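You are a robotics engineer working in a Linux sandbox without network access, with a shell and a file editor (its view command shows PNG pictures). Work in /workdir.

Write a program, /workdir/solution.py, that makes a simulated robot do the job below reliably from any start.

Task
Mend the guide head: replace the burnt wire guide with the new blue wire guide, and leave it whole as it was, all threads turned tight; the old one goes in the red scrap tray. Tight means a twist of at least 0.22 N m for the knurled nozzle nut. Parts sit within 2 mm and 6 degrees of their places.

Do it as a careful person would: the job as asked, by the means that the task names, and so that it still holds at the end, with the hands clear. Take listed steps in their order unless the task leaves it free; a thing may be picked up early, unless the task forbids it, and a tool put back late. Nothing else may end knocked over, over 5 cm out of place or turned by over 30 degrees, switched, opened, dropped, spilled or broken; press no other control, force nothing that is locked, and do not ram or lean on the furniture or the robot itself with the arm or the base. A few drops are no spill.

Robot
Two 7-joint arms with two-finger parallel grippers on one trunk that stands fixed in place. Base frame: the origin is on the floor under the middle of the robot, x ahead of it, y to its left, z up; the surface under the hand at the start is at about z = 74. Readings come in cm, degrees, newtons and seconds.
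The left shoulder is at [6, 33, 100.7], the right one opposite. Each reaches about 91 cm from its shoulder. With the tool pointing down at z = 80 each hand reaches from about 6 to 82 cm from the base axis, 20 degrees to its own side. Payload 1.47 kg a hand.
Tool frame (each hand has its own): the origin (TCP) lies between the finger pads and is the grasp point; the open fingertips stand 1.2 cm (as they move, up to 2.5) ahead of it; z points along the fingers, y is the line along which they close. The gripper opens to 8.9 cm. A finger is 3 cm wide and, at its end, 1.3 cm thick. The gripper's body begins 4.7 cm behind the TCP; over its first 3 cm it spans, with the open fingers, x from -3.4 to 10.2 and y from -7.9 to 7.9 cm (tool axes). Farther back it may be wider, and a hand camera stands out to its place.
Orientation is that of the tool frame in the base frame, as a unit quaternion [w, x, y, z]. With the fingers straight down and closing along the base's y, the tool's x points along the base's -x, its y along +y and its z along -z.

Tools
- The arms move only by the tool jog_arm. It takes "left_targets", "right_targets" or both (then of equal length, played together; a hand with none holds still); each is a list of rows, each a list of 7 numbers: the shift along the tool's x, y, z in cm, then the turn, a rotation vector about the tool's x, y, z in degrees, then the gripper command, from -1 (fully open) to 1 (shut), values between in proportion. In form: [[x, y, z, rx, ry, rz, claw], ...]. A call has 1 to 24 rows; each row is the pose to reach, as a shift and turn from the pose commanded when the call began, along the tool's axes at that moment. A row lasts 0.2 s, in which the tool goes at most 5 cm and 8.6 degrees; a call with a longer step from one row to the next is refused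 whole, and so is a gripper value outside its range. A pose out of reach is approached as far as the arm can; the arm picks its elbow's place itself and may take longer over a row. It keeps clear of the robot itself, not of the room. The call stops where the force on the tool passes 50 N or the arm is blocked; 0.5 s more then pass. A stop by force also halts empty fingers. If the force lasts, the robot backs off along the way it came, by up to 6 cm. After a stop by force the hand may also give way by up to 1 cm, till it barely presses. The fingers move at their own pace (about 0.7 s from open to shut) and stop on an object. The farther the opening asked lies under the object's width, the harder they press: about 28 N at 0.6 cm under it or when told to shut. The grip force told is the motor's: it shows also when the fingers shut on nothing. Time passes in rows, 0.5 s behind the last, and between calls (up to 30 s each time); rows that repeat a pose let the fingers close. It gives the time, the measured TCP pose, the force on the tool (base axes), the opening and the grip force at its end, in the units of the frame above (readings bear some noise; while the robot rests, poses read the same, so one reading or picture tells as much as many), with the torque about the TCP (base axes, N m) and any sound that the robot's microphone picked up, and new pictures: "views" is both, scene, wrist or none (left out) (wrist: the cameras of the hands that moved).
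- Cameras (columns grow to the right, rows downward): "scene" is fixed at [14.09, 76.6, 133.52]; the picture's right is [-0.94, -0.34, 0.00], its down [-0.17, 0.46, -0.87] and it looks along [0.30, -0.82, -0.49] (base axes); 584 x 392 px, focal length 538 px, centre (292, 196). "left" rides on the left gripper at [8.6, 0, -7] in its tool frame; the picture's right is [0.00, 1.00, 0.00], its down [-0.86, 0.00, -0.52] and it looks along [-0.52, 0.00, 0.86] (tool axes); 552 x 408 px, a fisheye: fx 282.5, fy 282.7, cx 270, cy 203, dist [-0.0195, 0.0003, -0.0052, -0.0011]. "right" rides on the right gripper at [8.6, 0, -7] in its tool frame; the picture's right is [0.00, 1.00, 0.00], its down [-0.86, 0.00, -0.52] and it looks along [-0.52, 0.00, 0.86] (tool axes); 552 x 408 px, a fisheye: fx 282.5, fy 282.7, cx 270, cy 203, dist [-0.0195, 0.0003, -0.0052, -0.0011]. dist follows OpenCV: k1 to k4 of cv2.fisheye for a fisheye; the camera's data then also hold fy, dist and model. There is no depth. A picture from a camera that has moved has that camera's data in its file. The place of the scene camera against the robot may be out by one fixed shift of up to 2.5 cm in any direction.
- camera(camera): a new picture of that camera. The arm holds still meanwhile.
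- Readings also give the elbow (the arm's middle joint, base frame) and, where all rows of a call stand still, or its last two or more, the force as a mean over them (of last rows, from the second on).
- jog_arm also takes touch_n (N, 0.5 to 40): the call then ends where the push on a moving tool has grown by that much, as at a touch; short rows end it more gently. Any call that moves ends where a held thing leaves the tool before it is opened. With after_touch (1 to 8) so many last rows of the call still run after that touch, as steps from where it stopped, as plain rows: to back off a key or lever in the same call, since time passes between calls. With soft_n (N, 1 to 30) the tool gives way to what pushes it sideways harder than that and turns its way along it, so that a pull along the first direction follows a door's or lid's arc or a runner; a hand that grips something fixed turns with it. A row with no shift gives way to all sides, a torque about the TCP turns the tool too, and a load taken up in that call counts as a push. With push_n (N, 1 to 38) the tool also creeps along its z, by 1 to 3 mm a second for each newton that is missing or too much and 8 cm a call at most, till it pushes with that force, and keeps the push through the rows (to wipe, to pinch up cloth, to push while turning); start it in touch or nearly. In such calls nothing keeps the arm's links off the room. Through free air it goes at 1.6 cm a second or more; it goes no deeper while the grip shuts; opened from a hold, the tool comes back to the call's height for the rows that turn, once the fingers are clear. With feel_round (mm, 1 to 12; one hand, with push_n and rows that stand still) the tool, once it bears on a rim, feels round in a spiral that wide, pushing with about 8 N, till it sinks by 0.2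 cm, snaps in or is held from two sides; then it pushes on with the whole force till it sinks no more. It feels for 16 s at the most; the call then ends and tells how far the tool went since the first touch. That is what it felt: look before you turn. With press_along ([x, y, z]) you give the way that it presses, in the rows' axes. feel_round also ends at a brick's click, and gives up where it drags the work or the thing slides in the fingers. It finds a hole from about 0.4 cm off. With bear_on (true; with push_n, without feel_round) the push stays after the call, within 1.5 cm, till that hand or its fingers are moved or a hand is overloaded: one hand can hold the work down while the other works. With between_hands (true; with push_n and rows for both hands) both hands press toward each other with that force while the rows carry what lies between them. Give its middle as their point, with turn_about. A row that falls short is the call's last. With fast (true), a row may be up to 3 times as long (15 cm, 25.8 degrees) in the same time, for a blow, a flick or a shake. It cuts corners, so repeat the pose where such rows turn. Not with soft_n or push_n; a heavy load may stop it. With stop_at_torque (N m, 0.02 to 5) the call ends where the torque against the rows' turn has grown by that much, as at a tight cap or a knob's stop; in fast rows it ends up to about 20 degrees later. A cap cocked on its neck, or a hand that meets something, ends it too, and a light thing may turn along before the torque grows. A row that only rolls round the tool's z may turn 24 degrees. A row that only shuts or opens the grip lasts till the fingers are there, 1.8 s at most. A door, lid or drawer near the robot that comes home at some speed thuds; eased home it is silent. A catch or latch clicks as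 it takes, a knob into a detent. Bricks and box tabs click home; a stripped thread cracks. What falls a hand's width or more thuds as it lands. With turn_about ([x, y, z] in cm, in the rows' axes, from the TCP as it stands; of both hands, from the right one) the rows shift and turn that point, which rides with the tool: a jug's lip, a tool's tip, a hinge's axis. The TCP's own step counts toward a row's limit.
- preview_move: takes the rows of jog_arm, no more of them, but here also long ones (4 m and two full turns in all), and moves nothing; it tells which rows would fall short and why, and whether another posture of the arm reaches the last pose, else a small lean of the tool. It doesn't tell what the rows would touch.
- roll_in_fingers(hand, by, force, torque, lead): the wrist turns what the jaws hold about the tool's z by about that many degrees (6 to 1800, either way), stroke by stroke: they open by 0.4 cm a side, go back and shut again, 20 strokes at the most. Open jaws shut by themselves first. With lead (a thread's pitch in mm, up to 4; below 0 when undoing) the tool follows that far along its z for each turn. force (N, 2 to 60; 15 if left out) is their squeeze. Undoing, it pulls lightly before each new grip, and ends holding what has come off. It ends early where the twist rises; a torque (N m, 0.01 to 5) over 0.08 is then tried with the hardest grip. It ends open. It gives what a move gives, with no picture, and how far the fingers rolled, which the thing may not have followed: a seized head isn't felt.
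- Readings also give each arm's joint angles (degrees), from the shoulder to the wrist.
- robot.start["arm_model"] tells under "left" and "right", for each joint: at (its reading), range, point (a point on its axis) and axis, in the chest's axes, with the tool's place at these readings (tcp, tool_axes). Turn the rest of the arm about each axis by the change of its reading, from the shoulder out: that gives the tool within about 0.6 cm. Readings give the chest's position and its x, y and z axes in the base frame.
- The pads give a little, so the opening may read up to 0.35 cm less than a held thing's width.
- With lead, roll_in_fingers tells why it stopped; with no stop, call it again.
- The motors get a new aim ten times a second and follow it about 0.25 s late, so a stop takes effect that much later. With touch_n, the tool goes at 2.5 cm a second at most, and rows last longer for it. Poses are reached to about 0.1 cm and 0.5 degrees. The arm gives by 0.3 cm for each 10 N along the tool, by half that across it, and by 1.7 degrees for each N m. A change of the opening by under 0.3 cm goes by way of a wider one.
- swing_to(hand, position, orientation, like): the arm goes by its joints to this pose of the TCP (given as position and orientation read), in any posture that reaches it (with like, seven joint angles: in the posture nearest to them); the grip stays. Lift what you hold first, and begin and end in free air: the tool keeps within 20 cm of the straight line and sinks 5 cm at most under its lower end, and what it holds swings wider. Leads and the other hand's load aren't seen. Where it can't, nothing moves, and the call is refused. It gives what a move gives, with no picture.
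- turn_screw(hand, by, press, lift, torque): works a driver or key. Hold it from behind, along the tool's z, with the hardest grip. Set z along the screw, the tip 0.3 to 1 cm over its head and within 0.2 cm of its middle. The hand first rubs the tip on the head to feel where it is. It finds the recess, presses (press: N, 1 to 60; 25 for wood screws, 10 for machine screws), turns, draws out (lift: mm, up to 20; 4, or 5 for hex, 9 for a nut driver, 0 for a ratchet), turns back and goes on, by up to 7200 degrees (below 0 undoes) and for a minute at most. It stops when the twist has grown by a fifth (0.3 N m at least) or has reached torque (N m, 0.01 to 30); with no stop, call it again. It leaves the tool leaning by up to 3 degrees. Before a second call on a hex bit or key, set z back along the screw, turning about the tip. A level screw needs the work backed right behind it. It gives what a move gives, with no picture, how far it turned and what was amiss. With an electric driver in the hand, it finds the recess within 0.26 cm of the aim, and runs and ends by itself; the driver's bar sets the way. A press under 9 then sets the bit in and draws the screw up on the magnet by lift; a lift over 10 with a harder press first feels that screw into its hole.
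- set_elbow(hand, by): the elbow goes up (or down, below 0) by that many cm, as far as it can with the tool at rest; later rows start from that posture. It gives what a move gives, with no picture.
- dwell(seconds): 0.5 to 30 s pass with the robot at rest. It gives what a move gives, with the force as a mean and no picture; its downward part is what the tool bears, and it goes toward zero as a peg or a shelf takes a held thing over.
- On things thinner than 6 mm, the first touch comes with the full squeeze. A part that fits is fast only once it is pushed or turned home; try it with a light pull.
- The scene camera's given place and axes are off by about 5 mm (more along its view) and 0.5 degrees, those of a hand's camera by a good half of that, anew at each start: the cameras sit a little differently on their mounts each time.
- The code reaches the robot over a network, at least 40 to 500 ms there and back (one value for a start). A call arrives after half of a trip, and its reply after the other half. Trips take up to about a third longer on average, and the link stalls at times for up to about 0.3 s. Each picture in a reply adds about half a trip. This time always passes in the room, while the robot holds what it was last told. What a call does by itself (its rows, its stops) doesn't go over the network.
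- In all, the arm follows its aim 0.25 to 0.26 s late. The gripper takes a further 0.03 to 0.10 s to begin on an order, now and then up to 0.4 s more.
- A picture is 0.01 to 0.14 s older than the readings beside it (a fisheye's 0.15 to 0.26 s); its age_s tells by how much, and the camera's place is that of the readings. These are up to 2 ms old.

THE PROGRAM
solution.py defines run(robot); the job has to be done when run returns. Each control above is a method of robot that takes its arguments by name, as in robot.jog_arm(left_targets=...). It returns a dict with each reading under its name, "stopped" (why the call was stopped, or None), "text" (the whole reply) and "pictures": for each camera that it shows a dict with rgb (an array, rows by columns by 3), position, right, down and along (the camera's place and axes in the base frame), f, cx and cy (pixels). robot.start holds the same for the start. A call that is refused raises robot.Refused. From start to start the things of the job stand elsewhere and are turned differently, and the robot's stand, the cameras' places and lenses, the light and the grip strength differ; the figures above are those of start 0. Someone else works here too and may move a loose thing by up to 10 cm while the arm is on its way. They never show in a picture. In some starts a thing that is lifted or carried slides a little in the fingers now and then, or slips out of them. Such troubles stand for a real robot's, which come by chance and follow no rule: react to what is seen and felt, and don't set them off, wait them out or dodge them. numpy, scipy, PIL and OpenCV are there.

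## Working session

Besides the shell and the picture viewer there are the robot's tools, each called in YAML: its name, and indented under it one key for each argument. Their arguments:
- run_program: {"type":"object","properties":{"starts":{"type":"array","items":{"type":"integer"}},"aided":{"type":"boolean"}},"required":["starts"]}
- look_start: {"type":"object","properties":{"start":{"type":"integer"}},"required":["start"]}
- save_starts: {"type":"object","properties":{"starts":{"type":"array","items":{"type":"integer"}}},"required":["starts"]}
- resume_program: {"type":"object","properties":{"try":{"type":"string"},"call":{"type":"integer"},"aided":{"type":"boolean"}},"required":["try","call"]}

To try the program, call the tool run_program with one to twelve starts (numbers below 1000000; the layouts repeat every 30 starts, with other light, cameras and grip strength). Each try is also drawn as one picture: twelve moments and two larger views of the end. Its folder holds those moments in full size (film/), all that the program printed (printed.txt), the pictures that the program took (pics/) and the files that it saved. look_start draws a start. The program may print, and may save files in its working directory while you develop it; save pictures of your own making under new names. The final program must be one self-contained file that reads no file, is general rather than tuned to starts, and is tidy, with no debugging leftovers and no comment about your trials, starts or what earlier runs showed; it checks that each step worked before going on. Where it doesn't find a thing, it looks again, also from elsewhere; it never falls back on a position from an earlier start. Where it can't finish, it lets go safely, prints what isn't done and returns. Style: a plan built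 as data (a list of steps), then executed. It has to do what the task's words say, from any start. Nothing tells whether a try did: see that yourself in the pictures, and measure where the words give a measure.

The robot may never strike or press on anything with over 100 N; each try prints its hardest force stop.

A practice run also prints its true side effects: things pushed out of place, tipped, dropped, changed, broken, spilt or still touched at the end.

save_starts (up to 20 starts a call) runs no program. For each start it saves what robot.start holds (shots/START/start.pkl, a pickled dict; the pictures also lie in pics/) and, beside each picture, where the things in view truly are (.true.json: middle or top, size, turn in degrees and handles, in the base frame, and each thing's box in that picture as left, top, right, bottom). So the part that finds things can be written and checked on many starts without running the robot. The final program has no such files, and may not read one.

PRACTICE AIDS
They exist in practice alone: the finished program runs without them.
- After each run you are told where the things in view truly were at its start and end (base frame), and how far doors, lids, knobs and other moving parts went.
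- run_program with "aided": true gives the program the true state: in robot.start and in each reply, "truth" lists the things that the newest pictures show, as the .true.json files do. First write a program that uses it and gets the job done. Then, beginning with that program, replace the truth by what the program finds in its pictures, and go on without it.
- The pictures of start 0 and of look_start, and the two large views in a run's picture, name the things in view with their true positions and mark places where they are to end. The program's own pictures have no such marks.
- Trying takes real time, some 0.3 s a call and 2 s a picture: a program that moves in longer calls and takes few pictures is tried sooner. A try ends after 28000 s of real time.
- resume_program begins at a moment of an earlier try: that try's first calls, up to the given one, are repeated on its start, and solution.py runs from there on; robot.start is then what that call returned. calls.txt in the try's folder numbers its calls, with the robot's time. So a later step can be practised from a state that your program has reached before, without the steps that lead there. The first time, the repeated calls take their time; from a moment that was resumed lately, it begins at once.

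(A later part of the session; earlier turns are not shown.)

```bash
cd /workdir; cat src/5_job.py
```

```text
TIGHT_TORQUE = 0.22
FIRM_TORQUE = 0.30
STROKE = 240
# Scores of a part's fit in the pictures: where it is expected, and where it is found anew.
SEEN = 0.25
SURE = 0.32


@dataclass
class Hold:
    """A part in the fingers: its pose in the tool frame and the opening that frees it."""
    part: Part
    local: Pose
    opening: float

    def pose(self, position, axes):
        return Pose(position + axes @ self.local.foot, axes @ self.local.axis)

    def points(self, stance):
        return surface_points(self.part, self.pose(stance.position, stance.axes))


class Job:
    """The steps of PLAN, and what is known about the scene while they run."""

    def __init__(self, robot):
        arms, centre = [Arm(robot, "right"), Arm(robot, "left")], np.array([45.0, 0.0, 75.0])
        board = np.vstack([centre] + [board_points(arm.first_view, centre) for arm in arms])
        self.arm, self.idle_arm = sorted(arms, key=lambda arm: -arm.share_in_reach(board))
        self.calibrated = self.scrapped = False
        self.head = Head(board.mean(axis=0), 0.0)
        self.tray = self.ground = self.hold = self.just_examined = None
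        self.stack = [OLD_GUIDE, RING, NOZZLE, NUT]
        self.loose = {}
        self.views = []

    @property
    def board_z(self):
        return self.head.foot[2]

    # What is where

    def pose(self, part):
        """The part's pose; it is searched for if that is not known."""
        if part not in self.stack and part not in self.loose:
            self.locate(part)
        return self.head.seat(part) if part in self.stack else self.loose[part]

    def forget(self, part):
        self.just_examined = None
        self.loose.pop(part, None)
        if part in self.stack:
            self.stack.remove(part)

    def in_head(self, part):
        """Whether the part is in its seat or, if it is the nut, anywhere on its thread."""
        distance = np.linalg.norm(self.pose(part).foot - self.head.seat(part).foot)
        return part in self.stack or (part is NUT and distance < 1.0)

    def in_tray(self, part):
        middle = self.pose(part).at(part.height / 2)
        if not self.tray:
            return False
        return (np.abs((middle - self.tray[0]) @ turn_z(self.tray[1])) < (4.3, 3.3, 2.4)).all()

    def obstacles(self, *without):
        poses = {part: self.pose(part) for part in (*self.stack, *self.loose) if part not in without}
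        return Obstacles(self.ground, self.head, self.tray, poses)

    def look_from(self, place, twist, height=24.0, pitch=0.0):
        """Takes a picture from high over `place`."""
        arm, z = self.arm, self.board_z + height
        self.mind_posture()
        if arm.position[2] < z - 1:
            self.rise(z)
        arm.set_opening(FULL_OPENING)
        arm.move(arm.within_reach(arm.over(np.r_[place[:2], z], twist, pitch)), tolerance=None)
        return arm.look()

    def look_round(self, place):
        twists = sorted((45, 130, 215, 300), reverse=bool(self.arm.twist(self.arm.stance) > 180))
        return [self.look_from(place, twist) for twist in twists]

    def find_head(self):
        """Looks for the head where it should be, then all over the bench."""
        places = [np.array([x, y, self.board_z]) for x in (38, 58) for y in (0, -25, 25)]
        for place in [self.head.foot] + places:
            quality, head = spot_head(self.look_from(place, 45), place, 22)
            if quality > 0.45:
                return head
        raise Trouble("the guide head is not in sight")

    def track_head(self, view):
        """Follows a small shift of the head."""
        head, _, agreeing = adjust_head(self.head, [view], self.arm.mount, HEAD_MARKS, False)
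        if agreeing < 4:
            raise Trouble("the head is not where it was")
        if np.linalg.norm(head.foot - self.head.foot) > 0.07:
            self.head = head

    def calibrate(self, head, views):
        """Measures the camera's mount and the board's height and colour on the head."""
        arm, marks = self.arm, HEAD_MARKS + [ORIFICE] * (NOZZLE in self.stack)
        near_views = [self.look_from(head.foot, twist, 18.5, pitch)
                      for twist, pitch in ((190, -20), (110, 0), (45, 20))]
        head, mount, agreeing = adjust_head(head, views + near_views, arm.mount, marks, True)
        if agreeing < 25:
            raise Trouble("the head cannot be made out")
        arm.mount, arm.board_colour, self.calibrated = mount, views[0].balance(), True
        for view in views:
            view.board_colour = arm.board_colour
        return head

    def lookouts(self):
        """Places to search from: over the head, then in rings round it."""
        yield self.head.foot
        for radius in (16, 30):
            for angle in (90, 270, 0, 180):
                yield self.head.point(radius * heading(angle) * (0.6, 1, 1))

    def locate(self, part):
        """Searches for a part by colour and shape, and makes sure of its pose from nearby."""
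        if not self.views:
            self.survey()
        rejected = []
        for number, lookout in enumerate(self.lookouts()):
            views = self.look_round(lookout) if number else self.views
            for place in likely_places(part, views, self.obstacles(), 6):
                if any(np.linalg.norm(place - other) < 2.5 for other in rejected):
                    continue
                quality, guess = free_fit(part, place, self.clearest(part, place, views), 40, 2)
                if quality > SEEN:
                    near_views = self.examine(part, guess.at(part.height / 2))
                    if near_views:
                        self.ground = Ground(self.views + near_views, self.head, self.tray, self.loose)
                        return
                    rejected.append(place)
        raise Trouble(f"the {part.name} is not in sight")

    def examine(self, part, middle, laid_along=UP):
        """Records the part if near views show it at about `middle`, and then returns these views.

        If it lies and its two ends look alike, the way in which it was laid down decides.
        """
        views = self.look_closely(middle)
        for _ in range(3):
            quality, pose = free_fit(part, middle, views, 25, 6)
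            before, middle = middle, pose.at(part.height / 2)
            if np.linalg.norm(middle - before) < 0.8:
                break
        if quality < SURE or self.ground.buries(surface_points(part, pose)):
            return []
        if abs(pose.tilt - 90) < 20 and pose.axis @ laid_along < -0.7:
            turned = Pose(pose.at(part.height), -pose.axis)
            pose = turned if score(part, turned, views)[0] > 0.85 * quality else pose
        self.record(part, pose)
        self.just_examined = part
        return views

    @staticmethod
    def clearest(part, place, views):
        """The three views that show most of the part's colour at `place`."""
        patch = level_grid(place, part.radius, 0.2)
        return sorted(views, key=lambda view: -view.sample(view.likeness(part.colour), patch).mean())[:3]

    def look_closely(self, place):
        """Pictures of `place` from a hand's breadth above it, from three sides."""
        arm, views = self.arm, []
        self.mind_posture()
        for twist in sorted((50, 170, 290), reverse=bool(arm.twist(arm.stance) > 180)):
            stance = arm.within_reach(arm.over(place + 9 * UP, twist))
            gap = self.obstacles().hand_gap(stance, arm.opening, 1.5)
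            self.travel(stance.shifted(max(1.5 - gap, 0) * UP), tolerance=None)
            views.append(arm.look())
        return views

    def record(self, part, pose):
        """Notes a part's pose, set right if it sits in the head or stands on level ground."""
        level = self.ground.level[self.ground.cells(pose.foot)]
        if pose.tilt < 5 and np.linalg.norm(pose.foot - self.head.seat(part).foot) < 0.25:
            self.stack.append(part)
        elif pose.tilt < 10 and abs(pose.foot[2] - level) < 0.3:
            self.loose[part] = Pose(np.r_[pose.at(part.height / 2)[:2], level], UP)
        else:
            self.loose[part] = pose

    def sight(self, part, pose, view, reach, least=SEEN):
        """The pose in which `view` shows a part that should be near `pose`."""
        quality, seen = slide_fit(part, pose, [view], LEVEL, reach)
        if quality < SURE and part is self.just_examined:
            return pose  # Three near views count for more than a poor one.
        if quality < least:
            self.forget(part)
            raise Trouble(f"the {part.name} is not where it was")
        return seen

    def check_seat(self, part, view, redo=None):
        seat = self.head.seat(part)
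        quality, seen = slide_fit(part, seat, [view], LEVEL, 0.8)
        if quality < SEEN or np.linalg.norm(seen.foot - seat.foot) > 0.2:
            self.forget(part)
            raise Trouble(f"the {part.name} does not sit in its place", redo)

    # Moving, taking and putting

    def rise(self, z):
        """Goes straight up, gently at first."""
        arm = self.arm
        start, lift = arm.stance, min(z - arm.position[2], 2.5)
        if lift > 0.5 and arm.feel_to(start.shifted(lift * UP), 0.3, 7):
            raise Trouble("something holds the hand down")
        arm.move(start.at_height(z), tolerance=None)

    def mind_posture(self):
        """Brings a contorted arm back to its plain posture; the hand goes high up for it."""
        if self.arm.contorted:
            self.rise(self.board_z + 33)
            self.arm.swing_elbow_up()

    def travel(self, goal, tolerance=0.3):
        """Goes up as far as the way needs, across, and gently down to `goal`."""
        arm, obstacles = self.arm, self.obstacles()
        start, goal = arm.stance, arm.unwound(goal)
        across = np.linalg.norm((goal.position - start.position)[:2])
        if across > 0.5 or np.abs(goal.axes - start.axes).max() > 0.1:
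            z = max(start.position[2], goal.position[2])
            for share in np.linspace(0, 1, 40):
                stance = arm.within_reach(start.toward(goal, share).at_height(z))
                lowest = hand_points(arm.opening)[0] @ stance.axes.T + stance.position
                if self.hold:
                    lowest = np.vstack([lowest, self.hold.points(stance)])
                z += max(0, 1.0 - obstacles.hand_gap(stance, arm.opening, 1.0),
                         1.3 - obstacles.gap(lowest, 1.0), self.board_z + 3.8 - lowest[:, 2].min())
            self.rise(z)
            arm.move(goal.at_height(z), tolerance=None)
        if arm.feel_to(goal, 0.5):
            raise Trouble("the hand touched something on its way down")
        if tolerance:
            arm.move(goal, tolerance)

    def take(self, part, grasp):
        """Grips a part, looking again from just above it and once more before the fingers shut."""
        arm, pose = self.arm, self.pose(part)
        self.views = []
        self.mind_posture()
        arm.set_opening(grasp.opening)
        self.travel(grasp.stance.shifted(5 * UP))
        view = arm.look()
        if part in self.stack:
            self.track_head(view)
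        seen = self.sight(part, pose, view, 1.5)
        if np.linalg.norm(seen.foot - pose.foot) > 0.7:
            self.forget(part)
            raise Trouble(f"the {part.name} has moved")
        stance = grasp.stance.shifted(seen.foot - pose.foot)
        arm.move(stance.shifted(5 * UP), tolerance=0.1)
        if arm.feel_to(stance, 0.25):
            if arm.position[2] - stance.position[2] > 0.3:
                self.forget(part)
                raise Trouble(f"the fingers touched something beside the {part.name}")
            stance = stance.at_height(arm.position[2] + 0.12)
        pose, seen = seen, self.sight(part, seen, arm.look(), 0.2, least=SEEN / 2)
        arm.move(stance.shifted(seen.foot - pose.foot), tolerance=0.05)
        self.forget(part)
        arm.grip(min(grasp.width, part.width), grasp.width)
        local = Pose((seen.foot - arm.position) @ arm.axes, seen.axis @ arm.axes)
        if abs(local.axis[1]) < 0.15:
            local.axis = unit(local.axis * (1, 0, 1))
        local.foot[1] -= local.at(part.height / 2)[1]
        self.hold = Hold(part, local, grasp.opening)

    def ways_to_take(self, part, *without):
        arm, pose = self.arm, self.pose(part)
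        obstacles = self.obstacles(part, *without)
        return grasps(part, pose, arm, obstacles) or grasps(part, pose, arm, obstacles, skew_attitudes)

    def best_grasp(self, part):
        """The best way to take a part; another part that is in the way is moved first."""
        options = self.ways_to_take(part)
        for other in [] if options else [other for other in self.loose if other is not part]:
            if self.ways_to_take(part, other) and self.ways_to_take(other):
                self.shift(other, self.ways_to_take(other)[0])
                options = self.ways_to_take(part)
                break
        if not options:
            self.forget(part)
            raise OutOfReach(f"the fingers cannot get at the {part.name}")
        return options[0]

    def shift(self, part, grasp):
        """Brings a part to a free place."""
        self.take(part, grasp)
        self.park(grasp.put_pitch, grasp.leaves_upright)

    def held_pose(self, view):
        """The pose of the held part, allowing for a slide down the fingers."""
        arm, hold = self.arm, self.hold
        expected = hold.pose(arm.position, arm.axes)
        _, pose = slide_fit(hold.part, Pose(expected.foot - 0.3 * UP, expected.axis), [view], [UP], 0.5)
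        hold.local.foot = (pose.foot - arm.position) @ arm.axes
        return pose

    def put_stances(self, place, pitches, obstacles):
        """Stances that rest the held part on `place`, the best first."""
        arm, hold, found = self.arm, self.hold, []
        for pitch in pitches:
            for yaw in arm.yaw_for(place, 50) + np.arange(0, 360, 15):
                stance = Stance(np.zeros(3), yaw, pitch)
                middle = hold.pose(stance.position, stance.axes).at(hold.part.height / 2)
                fingertips = hand_points(hold.opening)[0] @ stance.axes[2]
                lowest = min(hold.points(stance)[:, 2].min(), fingertips.min() - 0.1)
                stance = stance.shifted(place - (middle[0], middle[1], lowest))
                if arm.reaches(stance):
                    room = obstacles.room(stance, hold.opening)
                    turn = abs(arm.twist(stance) - arm.twist(arm.stance))
                    found += [(turn / 200 + abs(pitch) / 20 - 2 * room, stance)] if room >= 0.5 else []
        return [stance for _, stance in sorted(found, key=lambda entry: entry[0])]

    def put(self, stance, play):
        """Lowers the held part till it bears, within `play` of `stance`, and lets go.

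        With no play, it is let go at `stance` whether it bears or not.
        """
        arm, hold = self.arm, self.hold
        self.travel(stance.shifted((play + 0.3) * UP))
        if not arm.feel_to(stance.shifted(-play * UP), 0.12, 3) and play:
            raise Trouble(f"the {hold.part.name} found nothing to stand on")
        self.release()
        self.rise(arm.position[2] + 4)
        return hold.pose(stance.position, stance.axes)

    def release(self):
        self.arm.set_opening(self.hold.opening)
        self.hold, self.views = None, []

    def park(self, pitch, upright=True):
        """Sets the held part down on a free place; lying, it is laid so that it can be stood up."""
        arm, hold, obstacles = self.arm, self.hold, self.obstacles()

        def stances():
            for place in islice(obstacles.free_places(arm, self.head), 25):
                yield from self.put_stances(place, [pitch], obstacles)

        def handy(stance):
            following = grasps(hold.part, hold.pose(stance.position, stance.axes), arm, obstacles)
            return following and following[0].leaves_upright and following[0].cost < 6

        stance = next(stances() if upright else chain(filter(handy, stances()), stances()), None)
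        if not stance:
            raise Trouble(f"there is no free place for the {hold.part.name}")
        pose = self.put(stance, 1.0)
        if upright and pitch == 0 and pose.tilt < 3:
            self.record(hold.part, pose)
        else:
            self.examine(hold.part, pose.at(hold.part.height / 2), pose.axis)

    def tray_stance(self):
        """A stance that brings the held part into the tray, and its height over the tray's floor.

        The part goes onto the middle of the floor if the hand has room and reach for that.
        """
        if not self.tray:
            raise Trouble("the red tray is not in sight")
        obstacles, middle = self.obstacles(), self.tray[0] + 0.2 * UP
        offsets = sorted(level_grid(np.zeros(3), 1.5, 1.5).reshape(-1, 3), key=np.linalg.norm)
        for height, offset in product((0, 1, 2, 3), offsets):
            stances = self.put_stances(middle + offset + height * UP, range(-55, 31, 5), obstacles)
            if stances:
                return stances[0], height
        raise OutOfReach("the red tray is out of reach")

    def take_upright(self, part):
        """Grips a part from straight above; one that lies or stands badly is first stood up."""
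        for _ in range(5):
            grasp, pose = self.best_grasp(part), self.pose(part)
            if pose.tilt == 0 and grasp.stance.pitch == 0 and grasp.leaves_upright:
                return self.take(part, grasp)
            self.shift(part, grasp)
        raise Trouble(f"the {part.name} cannot be stood up")

    def stroke_ends(self):
        """The yaws between which the wrist turns the nut, the lower one first."""
        return sorted(self.arm.yaw_for(self.head.foot, twist) for twist in (50, 50 + STROKE))

    def regrip_nut(self, yaw, z):
        """Lets go of the nut, turns the hand to `yaw` over the head's axis and grips it again."""
        arm = self.arm
        if abs(arm.stance.yaw - yaw) < 10 and np.linalg.norm((arm.position - self.head.foot)[:2]) < 0.2:
            return
        arm.set_opening(NUT.width + 1.2)
        arm.roll(arm.stance.yaw - yaw, 20)
        arm.move(Stance(np.r_[self.head.foot[:2], z], yaw), tolerance=0.04)
        arm.grip(NUT.width, NUT.width)

    def nut_grip_z(self):
        return self.head.seat(NUT).foot[2] + NUT.grip_height + fingertip_reach(NUT.width)

    def take_nut(self):
        """Grips the nut where it sits on the head."""
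        if NUT not in self.stack:
            self.stack.append(NUT)
        stance = self.arm.over(np.r_[self.head.foot[:2], self.nut_grip_z()])
        self.take(NUT, Grasp(stance, NUT.width + 1.6, NUT.width, 0, True, 0))

    def twist_home(self):
        """Twists the seated nut on in small steps; gives the highest torque that it bore at rest.

        Single readings chatter, so the torque is the mean of all readings of two steps.
        """
        arm, readings, torque = self.arm, [], 0.0
        self.regrip_nut(self.stroke_ends()[1], self.nut_grip_z())
        for _ in range(20):
            arm.roll(4, 2)
            for _ in range(8):
                arm.jog(np.zeros((2, 6)))
                readings.append(arm.read("torque")[2])
            torque = max(torque, sum(readings[-16:]) / 16)
            if torque >= FIRM_TORQUE:
                break
        return torque

    # The steps

    def survey(self):
        """Looks at the head and everything round it afresh."""
        arm = self.arm
        if not self.calibrated:
            self.idle_arm.rest()
        head = self.find_head()
        if not arm.reaches(arm.over(head.foot + 15 * UP)):
            raise OutOfReach("the head is out of reach")
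        views = self.look_round(head.foot)
        if self.calibrated:
            head, _, agreeing = adjust_head(head, views, arm.mount, HEAD_MARKS, False)
            if agreeing < 10:
                raise Trouble("the head cannot be made out")
        else:
            head = self.calibrate(head, views)
        self.head, self.views, self.tray = head, views, find_tray(views, head.foot)
        for part, pose in list(self.loose.items()):
            if max(score(part, pose, [view], blur=1)[0] for view in views) < SURE:
                self.forget(part)
        self.ground = Ground(views, head, self.tray, self.loose)

    def unscrew(self, nut):
        """Turns the nut until a light pull lifts it; it stays in the fingers."""
        arm = self.arm
        if not self.in_head(nut):
            return
        self.take_nut()
        for stroke in range(10):
            self.regrip_nut(self.stroke_ends()[0], self.nut_grip_z() + 0.1 * min(stroke, 4))
            if arm.roll(-STROKE, 15, THREAD_PITCH):
                raise Trouble("the nut does not turn")
            if stroke >= 4 and not arm.feel_to(arm.stance.shifted(0.7 * UP), 0.1):
                self.hold.local.foot[:2] = 0
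                return
        raise Trouble("the nut does not come off")

    def set_aside(self, part):
        """Takes a part off the head and stands it on the board."""
        if self.hold:
            return self.park(0)
        if part is NUT and self.in_head(NUT):
            raise Trouble("the nut is back on its thread", redo=("unscrew", NUT))
        if np.linalg.norm((self.pose(part).foot - self.head.foot)[:2]) < 12:
            self.shift(part, self.best_grasp(part))

    def scrap(self, part):
        """Lays the part on the floor of the red tray."""
        arm = self.arm
        if self.scrapped or self.in_tray(part):
            return
        self.take(part, self.best_grasp(part))
        self.hold.opening = min(self.hold.opening, arm.held_width + 1.0)
        for _ in range(3):
            stance, height = self.tray_stance()
            self.travel(stance.shifted(9 * UP))
            view = arm.look()
            if shows_tray(view, self.tray):
                break
            self.tray = find_tray([view], self.head.foot)
        else:
            raise Trouble("the red tray does not stay in place")
        self.put(stance, 0 if height else 1.5)
        if not shows_tray(arm.look(), self.tray):
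            raise Trouble(f"the {part.name} is not in the tray")
        self.scrapped = True

    def fit(self, part):
        """Puts a part into the head, down to its seat."""
        arm = self.arm
        if self.in_head(part):
            return
        self.take_upright(part)
        hold = self.hold
        yaw = self.stroke_ends()[1] if part is NUT else arm.yaw_for(self.head.foot, 50)

        def over_seat(height):
            axes = Stance(self.head.foot, yaw).axes
            return Stance(self.head.seat(part).foot + height * UP - axes @ hold.local.foot, yaw)

        top = max([HEAD_BLOCKS[-1][2]] + [below.seat_height + below.height for below in self.stack])
        self.travel(arm.within_reach(over_seat(top - part.seat_height + 2.5).shifted(3.5 * heading(yaw))))
        view = arm.look()
        self.track_head(view)
        for below in self.stack[-1:]:
            self.check_seat(below, view, redo=("fit", below))
        self.held_pose(view)
        self.travel(over_seat(top - part.seat_height + 0.8), tolerance=0.05)
        self.held_pose(arm.look())
        if not arm.feel_to(over_seat(part.entry_depth + 0.25), 0.15):
            arm.move(over_seat(part.entry_depth + 0.25), tolerance=0.025)
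            arm.feel_to(over_seat(-0.4), 0.1)
        depth = self.head.seat(part).foot[2] + (0.65 if part is NUT else 0.2)
        if self.held_pose(arm.look()).foot[2] > depth:
            arm.jog(np.zeros((2, 6)), push_n=8, feel_round=3)
            if self.held_pose(arm.look()).foot[2] > depth:
                raise Trouble(f"the {part.name} does not go in")
        if part is not NUT:
            self.release()
            self.stack.append(part)
            self.rise(arm.position[2] + 4)
            self.check_seat(part, arm.look())

    def tighten(self, nut):
        """Runs the nut down and twists it till it is firm, or twice found tight; checks how it sits."""
        arm, torques = self.arm, [0.0, 0.0]
        if not self.hold:
            if not self.in_head(nut):
                raise Trouble("the nut is not on the head", redo=("fit", nut))
            self.take_nut()
        for stroke in range(10):
            self.regrip_nut(self.stroke_ends()[1], self.nut_grip_z() + 0.1 * max(4 - stroke, 0))
            if arm.roll(STROKE, 15, THREAD_PITCH, stop_at_torque=0.12):
                torques = sorted([*torques, self.twist_home()])
            if torques[-1] >= FIRM_TORQUE or torques[-2] >= TIGHT_TORQUE:
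                break
        self.release()
        self.stack.append(nut)
        self.rise(arm.position[2] + 6)
        view = arm.look()
        self.track_head(view)
        self.check_seat(nut, view, redo=("unscrew", nut))
        if torques[-1] < TIGHT_TORQUE:
            raise Trouble("the nut does not get tight")
        print(f"The nut bears {torques[-1]:.2f} N m.")

    # After trouble, and at the end

    def let_go(self):
        """Sets down what the hand still holds: on a free place, or else right below."""
        arm = self.arm
        if self.hold and arm.held_width:
            with suppress(Trouble):
                self.park(arm.stance.pitch)
        if self.hold and arm.held_width:
            arm.feel_to(arm.stance.at_height(self.board_z), 0.3, 3)
            self.release()
        self.hold = None

    def withdraw(self):
        """Empties the hand and takes it up, clear of the work."""
        self.let_go()
        self.rise(max(self.arm.position[2], self.board_z + 24))
        self.arm.set_opening(FULL_OPENING)

    def recover(self, trouble):
        self.withdraw()
        if isinstance(trouble, OutOfReach):
            self.arm, self.idle_arm, self.calibrated = self.idle_arm, self.arm, False
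        self.survey()


def describe(step):
    return " ".join([step[0].replace("_", " ")] + [part.name for part in step[1:]])


def run(robot):
    job, index, trouble, troubles = Job(robot), 0, None, Counter()
    while index < len(PLAN) and max(troubles.values(), default=0) < 8 and troubles.total() < 30:
        action, *parts = PLAN[index]
        try:
            if trouble:
                job.recover(trouble)
            getattr(job, action)(*parts)
            index, trouble = index + 1, None
        except (Trouble, robot.Refused) as error:
            trouble, report = error, f"{describe(PLAN[index])}: {error}"
            print(report)
            troubles[report] += 1
            if getattr(trouble, "redo", None):
                index = PLAN.index(trouble.redo)
    try:
        job.withdraw()
    except (Trouble, robot.Refused) as error:
        print(f"withdraw: {error}")
    if index < len(PLAN):
        print("Not done:", "; ".join(describe(step) for step in PLAN[index:]))
    else:
        print("Done: the new guide is in the head and the burnt one in the tray.")
```

```bash
cd /workdir; cat sm.py cl.py lc.py; cat dev/harness.py; cat dev/drops.py dev/d2.py
```

```text
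import sys,re,glob
run=sys.argv[1]
for d in sorted(glob.glob(f'runs/{run}_start*')):
    T=open(d+'/out.txt').read().split('\n'); print('==',d, 'left' if any('take left' in l for l in T) else 'right')
    for l in T:
        q=re.search(r'slide \w+ 2 .* q ([\d.]+)',l)
        if l.startswith('>>') or 'FEEL' in l or 'FORCE' in l or 'short' in l or 'Error' in l or 'free 20' in l or (q and float(q[1])<0.26) or ('take' in l and ('pitch 0' not in l or 'True' not in l)) or ('put [' in l and 'pitch 0.00' not in l) or 'DROP' in l or 'WEIGH' in l: print(l[:170])
    print('   torque',[l.split()[1] for l in T if 'torque' in l and '>>' not in l])
import pickle,numpy as np,sys
d,side,a,b=sys.argv[1],sys.argv[2],int(sys.argv[3]),int(sys.argv[4])
st,calls=pickle.load(open(f'runs/{d}/calls.pkl','rb'))
for i in range(a,b):
    n,k,c=calls[i]
    kk=' '.join(f'{x}={y}' if 'targets' not in x else f'{len(y)}x{np.round(y[-1],1).tolist()}' for x,y in k.items() if x!='views')
    print(i+1,kk,'|',c[side+'_position'],'F',c[side+'_contact_force'],'w',c[side+'_width'],(np.round(c[side+'_joint angles']).astype(int).tolist() if len(sys.argv)>5 else ''),(c['stopped'] or '')[:60],c.get('sound') or '')
from mend import *
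import pickle,re
from PIL import Image
from mont import mont
np.set_printoptions(precision=2,suppress=True,linewidth=200)
KEYS={'knurled':NUT,'jet':NOZZLE,'retaining':RING,'burnt':OLD_GUIDE,'blue':NEW_GUIDE}
class R: pass
def load(d):
    st,calls=pickle.load(open(f'runs/{d}/calls.pkl','rb')); T=open(f'runs/{d}/out.txt').read()
    side=re.findall(r'take (left|right)',T)[-1]
    r=R(); r.start=st; arm=Arm(r,side)
    m=list(re.finditer(r'\[(\d+)\] head \[(.*?)\] (\S+) moved .* n \d+ \[(.*?)\]',T))[-1]; ncal=int(m[1])
    head=Head(np.array(m[2].split(),float),float(m[3])); mount=arm.mount+np.array(m[4].split(),float)
    V={}; truth={}; TR={}
    for i,(n,k,c) in enumerate(calls):
        for t in c.get('truth') or []:
            if 'centre' in t and not any(x in t['name'] for x in('case','board','leaf')): truth[t['name'].split()[0]]=t
        if side in c['pictures']: V[i+1]=(c['pictures'][side],np.array(c[side+'_position'])); TR[i+1]=dict(truth)
    def mk(i,bc=None):
        P,p=V[i]; v=View({**P,'rgb':cv2.imdecode(P['png'],1)},p,mount,bc); v.truth=TR[i]; v.n=i; return v
    bc=mk([i for i in V if i<=ncal][-7]).balance()
    r.head,r.arm,r.calls,r.ids,r.view,r.T=head,arm,calls,list(V),lambda i: mk(i,bc),T
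    r.before=lambda n,k=3: [r.view(i) for i in [i for i in V if i<=n][-k:]]
    return r
def overlay(v,part,pose,half=2.8,size=260,draw=True,field=None):
    c=pose.at(part.height/2); uv=v.project(c); s=size/(2*half*v.picture['f']/np.linalg.norm(c-v.origin))
    src=(255*(v.rgb/255)**0.7).astype(np.uint8) if field is None else np.dstack([(255*field).clip(0,255).astype(np.uint8)]*3)
    M=np.array([[s,0,size/2-s*uv[0]],[0,s,size/2-s*uv[1]]]); im=cv2.warpAffine(src,M,(size,size),flags=cv2.INTER_CUBIC)
    if draw:
        E,T,S,C=visible_shape(part,pose,v.origin)
        for q in (v.project(c+E)-uv)*s+size/2: cv2.circle(im,tuple(int(x) for x in q.round()),1,(255,0,0),-1)
    return im
def grid(rows,f):
    w=max(len(r) for r in rows); Image.fromarray(np.vstack([np.hstack(r+[r[0]*0]*(w-len(r))) for r in rows])).save(f)


# ---- development harness ----
import pickle, traceback, time, builtins
_OUT=open('out.txt','w')
def log(*a):
    _OUT.write(' '.join(np.array2string(x,precision=2,suppress_small=True) if isinstance(x,np.ndarray) else (f'{x:.2f}' if isinstance(x,(float,np.floating)) else str(x)) for x in a)+'\n'); _OUT.flush()
def print(*a): log('>>',*a); builtins.print(*a)
_KEYS={'knurled':NUT,'jet':NOZZLE,'retaining':RING,'burnt':OLD_GUIDE,'blue':NEW_GUIDE}
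class _Proxy:
    def __init__(s,r): s.r=r; s.start=r.start; s.Refused=r.Refused; s.calls=[]; s.truth={}; s.hook=None; s.note(r.start)
    def note(s,rep):
        for t in rep.get('truth') or []:
            if 'centre' in t and not any(x in t['name'] for x in('case','board','leaf')): s.truth[t['name'].split()[0]]=t
    def __getattr__(s,n):
        def f(**k):
            if s.hook and n=='jog_arm': s.hook(k)
            rep=getattr(s.r,n)(**k); s.note(rep); c=dict(rep)
            c['pictures']={m:{**{a:b for a,b in P.items() if a!='rgb'},'png':cv2.imencode('.png',P['rgb'])[1]} for m,P in (rep.get('pictures') or {}).items()}
            s.calls.append((n,k,c))
            if rep.get('stopped') and 'limit' in rep['stopped']: log('   FORCE STOP',len(s.calls),rep['stopped'])
            if 'out of reach' in rep.get('text',''): log('   short',len(s.calls),[l for l in rep['text'].split('\n') if 'out of reach' in l][0][-90:])
            return rep
        return f
def _truth(part):
    t=_P.truth.get([k for k in _KEYS if _KEYS[k] is part][0]); return (np.array(t['centre']),t['tilt']) if t else (np.zeros(3),None)
def _wrap(cls,name,before=None,after=None):
    g=getattr(cls,name) if cls else globals()[name]
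    def f(*a,**k):
        if before: before(*a,**k)
        t=time.time(); r=g(*a,**k)
        if after: after(r,time.time()-t,*a,**k)
        return r
    setattr(cls,name,f) if cls else globals().__setitem__(name,f)
for _n in {s[0] for s in PLAN}|{'recover'}:
    _wrap(Job,_n,lambda j,*p,_n=_n: log(f'[{len(_P.calls)}] t',j.arm.reading['time_s'],_n,j.arm.side,*[getattr(x,'name','') for x in p]))
def _cmp(part,pose):
    c,t=_truth(part); m=pose.at(part.height/2); return ('at',m,'tilt',round(pose.tilt))+(('err',m-c,'true tilt',t) if t is not None else ())
_wrap(None,'slide_fit',after=lambda r,dt,part,pose,views,d,reach: log(f'    [{len(_P.calls)}] slide',part.name.split()[-1],len(d),reach,'q',r[0],'moved',r[1].foot-pose.foot,*_cmp(part,r[1])[4:]))
_wrap(None,'free_fit',after=lambda r,dt,part,mid,views,sp,keep: log(f'    [{len(_P.calls)}] free',sp,'q',r[0],*_cmp(part,r[1]),'dt',dt))
_wrap(None,'adjust_head',after=lambda r,dt,head,views,mount,marks,cal: log(f'    [{len(_P.calls)}] head',r[0].foot,float(r[0].yaw),'moved',r[0].foot-head.foot,'n',r[2],*((r[1]-mount,) if cal else ())))
_wrap(None,'spot_head',after=lambda r,dt,*a: log('    spot',r[0],r[1].foot,r[1].yaw))
_wrap(None,'find_tray',after=lambda r,dt,*a: log('    tray',*(r or [None]),_P.truth.get('red',{}).get('centre')))
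_wrap(Job,'take',lambda j,part,g: log(f'  [{len(_P.calls)}] take',j.arm.side,g.stance.position,'twist',j.arm.twist(g.stance),'pitch',g.stance.pitch,'put',float(g.put_pitch),g.leaves_upright,'open',g.opening,'cost',float(g.cost)),lambda r,dt,j,*a: log('    hold',j.hold.local.foot,'w',j.arm.held_width))
_wrap(Job,'put',lambda j,st,play: log(f'  [{len(_P.calls)}] put',st.position,'twist',j.arm.twist(st),'pitch',float(st.pitch)))
_wrap(Job,'held_pose',after=lambda r,dt,j,v: log('      held vs seat',r.foot-j.head.seat(j.hold.part).foot,'F',j.arm.read('contact_force')))
_wrap(Job,'twist_home',after=lambda r,dt,j: log('      torque',r,'turned',j.stroke_ends()[1]-j.arm.stance.yaw))
_wrap(Arm,'jog',lambda a,rows,views='none',**k: 'feel_round' in k and log('      FEEL ROUND'))
_run=run
def setup(): pass
def run(robot):
    global _P
    _P=_Proxy(robot); setup()
    try: _run(_P)
    except Exception:
        log(traceback.format_exc()); builtins.print('EXC',traceback.format_exc()[-400:])
    finally:
        pickle.dump((robot.start,_P.calls),open('calls.pkl','wb'))

# forced drops (development only)
import zlib
def setup():
    seed=zlib.crc32(np.array(_P.start['right_position']).tobytes())+SEED
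    rng=np.random.default_rng(seed); state={'job':None,'step':None,'todo':{}}
    for step in DROPS(rng): state['todo'][step]=state['todo'].get(step,0)+1
    for _n in ('set_aside','scrap','fit'):
        _wrap(Job,_n,lambda j,p,_n=_n: state.update(job=j,step=(_n,p),n=0))
    def hook(k):
        j=state['job']
        if not j or not j.hold or not state['todo'].get(state['step']) or 'touch_n' in k or 'push_n' in k: return
        rows=k[j.arm.side+'_targets']; far=np.linalg.norm(rows[-1][:3])
        if far<3 or rows[-1][6]<0.99: return
        if np.linalg.norm(rows[-1][:2])<2 and rng.random()<0.7: return
        if state['step'][0]=='fit' and np.linalg.norm(rows[-1][:2])>5 and rng.random()<0.3: return
        state['todo'][state['step']]-=1
        i=int(rng.integers(0,max(len(rows)-1,1))); i=(0 if state['step'][0]!='fit' else max(len(rows)-3,0)) if rng.random()<0.4 else i; claw=1-2*(j.arm.held_width+0.7)/FULL_OPENING
        while len(rows)<min(i+7,24): rows.append(list(rows[-1]))
        for r in rows[i:i+3]: r[6]=float(claw)
        log('   DROP',len(_P.calls),state['step'][1].name,'row',i,'of',len(rows),j.arm.position+j.arm.axes@np.array(rows[i][:3]))
    _P.hook=hook
SEED=5
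def DROPS(rng):
    S=[('set_aside',NUT),('set_aside',NOZZLE),('set_aside',RING),('scrap',OLD_GUIDE),('fit',NEW_GUIDE),('fit',RING),('fit',NOZZLE),('fit',NUT)]
    return [S[i] for i in rng.permutation(8)[:3]]
```

```bash
cd /workdir; ls runs/029_start1 | head -20; sed -n 1,140p runs/029_start1/out.txt | cut -c1-220
```

```text
calls.pkl
calls.txt
film
film.png
out.txt
pics
printed.txt
solution.py
[0] t 0.00 survey right
    spot 0.82 [33.2   7.83 75.  ] 0
    [17] head [33.    8.02 75.04] -0.09 moved [-0.2   0.19  0.04] n 54 [ 0.13 -0.08 -0.43 -0.23 -0.09  0.09]
    tray [34.24 -5.98 75.04] 75.26 [34.2, -5.9, 76.2]
[17] t 33.30 locate right blue wire guide
    [17] free 40 q 0.52 at [51.5  -5.39 76.51] tilt 1 err [-0.    0.01  0.11] true tilt 0 dt 3.06
    [30] free 25 q 0.67 at [51.5  -5.36 76.45] tilt 1 err [-0.    0.04  0.05] true tilt 0 dt 2.31
[30] t 66.30 unscrew right nozzle nut
  [30] take right [33.    8.02 84.73] twist 50.00 pitch 0.00 put 0.00 True open 6.10 cost 0.00
    [37] head [32.98  8.01 75.04] -0.03 moved [-0.02 -0.01  0.  ] n 6
    [37] slide nut 2 1.50 q 0.52 moved [-0.03 -0.02  0.  ] err [-0.03  0.01 -0.03] true tilt 0
    [41] slide nut 2 0.20 q 0.40 moved [-0.05  0.02  0.  ] err [-0.07  0.02 -0.03] true tilt 0
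    hold [0.02 0.   2.7 ] w 4.53
[94] t 176.90 set_aside right nozzle nut
  [94] put [44.5   8.02 77.74] twist 230.00 pitch 0.00
   DROP 96 nozzle nut row 0 of 23 [33.34  7.89 90.87]
>> set aside nozzle nut: the part left the fingers
[98] t 188.50 recover right 
[101] t 193.60 survey right
    spot 0.69 [33.    7.92 75.04] -2
    [112] head [33.01  8.02 75.04] -0.07 moved [0.01 0.1  0.  ] n 27
    tray [34.23 -5.99 75.04] 75.07 [34.2, -5.9, 76.2]
[112] t 215.10 set_aside right nozzle nut
[112] t 215.10 locate right nozzle nut
    [112] free 40 q 0.30 at [35.01  0.82 76.  ] tilt 115 err [ 2.01 -7.18 -7.7 ] true tilt 0 dt 1.70
    [127] free 25 q 0.29 at [35.33  1.14 76.67] tilt 118 err [ 2.33 -6.86 -7.03] true tilt 0 dt 2.76
    [127] free 25 q 0.27 at [35.41  1.05 76.54] tilt 117 err [ 2.41 -6.95 -7.16] true tilt 0 dt 3.18
    [127] free 40 q 0.29 at [59.12  3.8  75.44] tilt 47 err [26.12 -4.2  -8.26] true tilt 0 dt 1.56
    [141] free 25 q 0.18 at [60.24  4.11 75.77] tilt 98 err [27.24 -3.89 -7.93] true tilt 0 dt 2.67
    [141] free 25 q 0.21 at [60.35  5.52 75.72] tilt 75 err [27.35 -2.48 -7.98] true tilt 0 dt 2.47
    [141] free 25 q 0.20 at [60.51  5.75 76.3 ] tilt 98 err [27.51 -2.25 -7.4 ] true tilt 0 dt 2.38
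    [141] free 40 q 0.20 at [35.34  1.93 78.58] tilt 70 err [ 2.34 -6.07 -5.12] true tilt 0 dt 1.51
    [141] free 40 q 0.56 at [33.01  8.02 83.62] tilt 1 err [ 0.01  0.02 -0.08] true tilt 0 dt 1.55
    [154] free 25 q 0.56 at [33.    8.02 83.69] tilt 0 err [-0.    0.02 -0.01] true tilt 0 dt 3.25
>> set aside nozzle nut: the nut is back on its thread
[154] t 315.20 recover right 
[156] t 322.40 survey right
    spot 0.67 [32.81  7.82 75.04] 0
    [166] head [33.01  8.03 75.04] -0.12 moved [0.2  0.21 0.  ] n 27
    tray [34.21 -6.01 75.04] 75.07 [34.2, -5.9, 76.2]
[166] t 338.60 unscrew right nozzle nut
  [166] take right [33.01  8.03 84.73] twist 50.00 pitch 0.00 put 0.00 True open 6.10 cost 0.00
    [173] head [32.97  8.04 75.04] -0.02 moved [-0.04  0.01  0.  ] n 6
    [173] slide nut 2 1.50 q 0.40 moved [0.19 0.03 0.  ] err [ 0.19  0.06 -0.43] true tilt 0
    [176] slide nut 2 0.20 q 0.29 moved [0.23 0.2  0.  ] err [ 0.42  0.26 -0.43] true tilt 0
    hold [-0.06  0.    2.6 ] w 4.50
[250] t 484.30 set_aside right nozzle nut
  [250] put [44.51  8.03 77.65] twist 230.00 pitch 0.00
[261] t 509.90 set_aside right jet nozzle
  [261] take right [33.01  8.03 86.94] twist 50.00 pitch 0 put 0.00 True open 4.00 cost -3.00
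    [269] head [33.11  7.86 75.04] 13.59 moved [ 0.1  -0.17  0.  ] n 8
    [269] slide nozzle 2 1.50 q 0.76 moved [ 0.05 -0.08  0.  ] err [-0.04  0.05  0.04] true tilt 0
    [272] slide nozzle 2 0.20 q 0.65 moved [ 0.05 -0.01  0.  ] err [0.01 0.03 0.04] true tilt 0
    hold [0.02 0.   3.04] w 2.40
  [277] put [30.01 20.51 78.08] twist 139.99 pitch 0.00
   DROP 279 jet nozzle row 9 of 16 [30.3  19.37 88.68]
>> set aside jet nozzle: the part left the fingers
[281] t 547.90 recover right 
[284] t 553.20 survey right
    spot 0.78 [33.11  7.76 75.04] 12
    [294] head [33.14  7.85 75.04] 13.52 moved [0.03 0.08 0.  ] n 31
    tray [34.2  -6.02 75.04] 75.38 [34.2, -5.9, 76.2]
[294] t 571.40 set_aside right jet nozzle
[294] t 571.40 locate right jet nozzle
    [294] free 40 q 0.88 at [33.29 20.35 76.25] tilt 120 err [-0.01  0.05  0.05] true tilt 121 dt 1.52
    [307] free 25 q 0.95 at [33.28 20.35 76.24] tilt 121 err [-0.02  0.05  0.04] true tilt 121 dt 5.29
[307] t 599.50 set_aside right retaining ring
  [307] take right [33.14  7.85 85.52] twist 50.00 pitch 0 put 0.00 True open 4.80 cost -2.00
    [314] head [33.11  7.87 75.04] 13.51 moved [-0.03  0.02  0.  ] n 8
    [314] slide ring 2 1.50 q 0.83 moved [-0.12  0.08  0.  ] err [-0.07  0.03  0.09] true tilt 0
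    [318] slide ring 2 0.20 q 0.74 moved [ 0.   -0.01  0.  ] err [-0.07  0.02  0.09] true tilt 0
    hold [0.01 0.   2.72] w 3.25
  [325] put [42.9  16.84 77.77] twist 79.99 pitch 0.00
[334] t 648.40 scrap right burnt wire guide
  [334] take right [33.14  7.85 85.83] twist 50.00 pitch 0 put 0.00 True open 2.90 cost -3.00
    [341] head [33.12  7.85 75.04] 13.55 moved [-0.02  0.    0.  ] n 8
    [341] slide guide 2 1.50 q 0.63 moved [-0.06  0.01  0.  ] err [-0.02 -0.04  0.09] true tilt 0
    [344] slide guide 2 0.20 q 0.51 moved [0.03 0.04 0.  ] err [0.01 0.01 0.09] true tilt 0
    hold [0.02 0.   4.4 ] w 1.27
  [357] put [34.22 -6.03 79.64] twist 64.97 pitch 0.00
[364] t 696.10 fit right blue wire guide
  [364] take right [51.5  -5.36 79.43] twist 35.00 pitch 0 put 0.00 True open 2.90 cost -2.96
    [371] slide guide 2 1.50 q 0.73 moved [0.02 0.01 0.  ] err [0.01 0.06 0.09] true tilt 0
    [374] slide guide 2 0.20 q 0.73 moved [0.02 0.01 0.  ] err [0.03 0.07 0.09] true tilt 0
    hold [0.01 0.   4.42] w 1.27
    [383] head [33.12  7.85 75.04] 13.50 moved [-0.02  0.01  0.  ] n 8
    [383] slide guide 1 0.50 q 0.27 moved [0.   0.   0.25] err [ 0.03 -0.01  0.02] true tilt 1
      held vs seat [3.47 0.44 3.94] F [-0.4 -0.5 -0.3]
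    [388] slide guide 1 0.50 q 0.39 moved [0.   0.   0.31] err [-0.02 -0.03  0.03] true tilt 1
      held vs seat [0.03 0.02 2.24] F [-0.1  0.4 -0.3]
    [392] slide guide 1 0.50 q 0.31 moved [0.  0.  0.3] err [ 0.04  0.01 -0.03] true tilt 0
      held vs seat [-0.01  0.07 -0.02] F [-0.1  0.5  0. ]
    [396] slide guide 2 0.80 q 0.58 moved [-0.03  0.07  0.  ] err [0.01 0.02 0.09] true tilt 0
[396] t 744.60 fit right retaining ring
  [396] take right [42.89 16.85 77.72] twist 80.00 pitch 0 put 0.00 True open 4.80 cost -2.92
    [407] slide ring 2 1.50 q 0.00 moved [-0.52  1.65  0.  ] err [-0.23 -3.8   0.09] true tilt 0
>> fit retaining ring: the retaining ring is not where it was
[407] t 770.30 recover right 
[410] t 776.20 survey right
    spot 0.83 [33.04  7.75 75.04] 12
    [420] head [33.15  7.86 75.04] 13.51 moved [0.1  0.11 0.  ] n 32
    tray [34.22 -5.97 75.04] 75.38 [34.2, -5.9, 76.2]
[420] t 793.10 fit right retaining ring
[420] t 793.10 locate right retaining ring
    [420] free 40 q 0.98 at [42.63 22.28 75.55] tilt 1 err [ 0.03 -0.02  0.05] true tilt 0 dt 1.39
    [433] free 25 q 1.03 at [42.57 22.28 75.55] tilt 0 err [-0.03 -0.02  0.05] true tilt 0 dt 2.08
  [433] take right [42.57 22.28 77.72] twist 50.00 pitch 0 put 0.00 True open 4.80 cost -3.00
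    [444] slide ring 2 1.50 q 1.02 moved [-0.02 -0.02  0.  ] err [-0.04 -0.03  0.09] true tilt 0
    [447] slide ring 2 0.20 q 0.90 moved [0.02 0.02 0.  ] err [-0.03 -0.02  0.09] true tilt 0
    hold [0.01 0.   2.69] w 3.25
    [460] head [33.14  7.87 75.04] 13.52 moved [-0.    0.01  0.  ] n 8
    [460] slide guide 2 0.80 q 0.57 moved [-0.03  0.05  0.  ] err [0.02 0.01 0.09] true tilt 0
    [460] slide ring 1 0.50 q 0.80 moved [0.   0.   0.22] err [ 0.12  0.06 -0.05] true tilt 0
      held vs seat [3.47 0.4  3.86] F [-0.1  0.3 -1.4]
    [469] slide ring 1 0.50 q 0.72 moved [0.  0.  0.3] err [ 0.05  0.02 -0.1 ] true tilt 0
      held vs seat [0.   0.06 2.21] F [ 0.5  0.2 -0.2]
    [477] slide ring 1 0.50 q 0.60 moved [0.   0.   0.25] err [ 0.03  0.02 -0.13] true tilt 0
      held vs seat [-0.01 -0.04 -0.12] F [-0.3 -0.3 -0.1]
    [481] slide ring 2 0.80 q 0.80 moved [-0.15 -0.04  0.  ] err [-0.1   0.01  0.09] true tilt 0
[481] t 900.00 fit right jet nozzle
  [481] take right [34.23 20.87 78.5 ] twist 213.53 pitch 0 put 0.00 False open 4.80 cost 17.41
    [487] slide nozzle 2 1.50 q 1.02 moved [0. 0. 0.] err [-0.02  0.05  0.04] true tilt 121
    [490] slide nozzle 2 0.20 q 0.79 moved [0.05 0.02 0.  ] err [0.03 0.06 0.04] true tilt 121
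    hold [0.11 0.   1.54] w 3.25
  [495] put [43.93 16.95 78.48] twist 214.43 pitch 0.00
   DROP 497 jet nozzle row 2 of 9 [41.48 17.94 82.28]
>> fit jet nozzle: the part left the fingers
[499] t 964.50 recover right 
[502] t 970.20 survey right
    spot 0.80 [33.05  7.76 75.04] 12
    [512] head [33.13  7.86 75.04] 13.48 moved [0.09 0.11 0.  ] n 32
    tray [34.21 -5.98 75.04] 75.07 [34.2, -5.9, 76.2]
[512] t 990.70 fit right jet nozzle
[512] t 990.70 locate right jet nozzle
    [512] free 40 q 0.84 at [40.66 17.66 76.16] tilt 120 err [ 0.06  0.06 -0.04] true tilt 121 dt 1.38
    [525] free 25 q 0.98 at [40.65 17.64 76.2 ] tilt 121 err [0.05 0.04 0.  ] true tilt 121 dt 4.25
  [525] take right [42.33 18.16 78.5 ] twist 217.43 pitch 0 put 0.00 False open 4.80 cost 17.42
    [531] slide nozzle 2 1.50 q 1.03 moved [-0.05  0.    0.  ] err [0.01 0.04 0.  ] true tilt 121
    [534] slide nozzle 2 0.20 q 0.72 moved [0.05 0.02 0.  ] err [0.05 0.05 0.  ] true tilt 121
    hold [-0.54  0.    1.61] w 3.26
```

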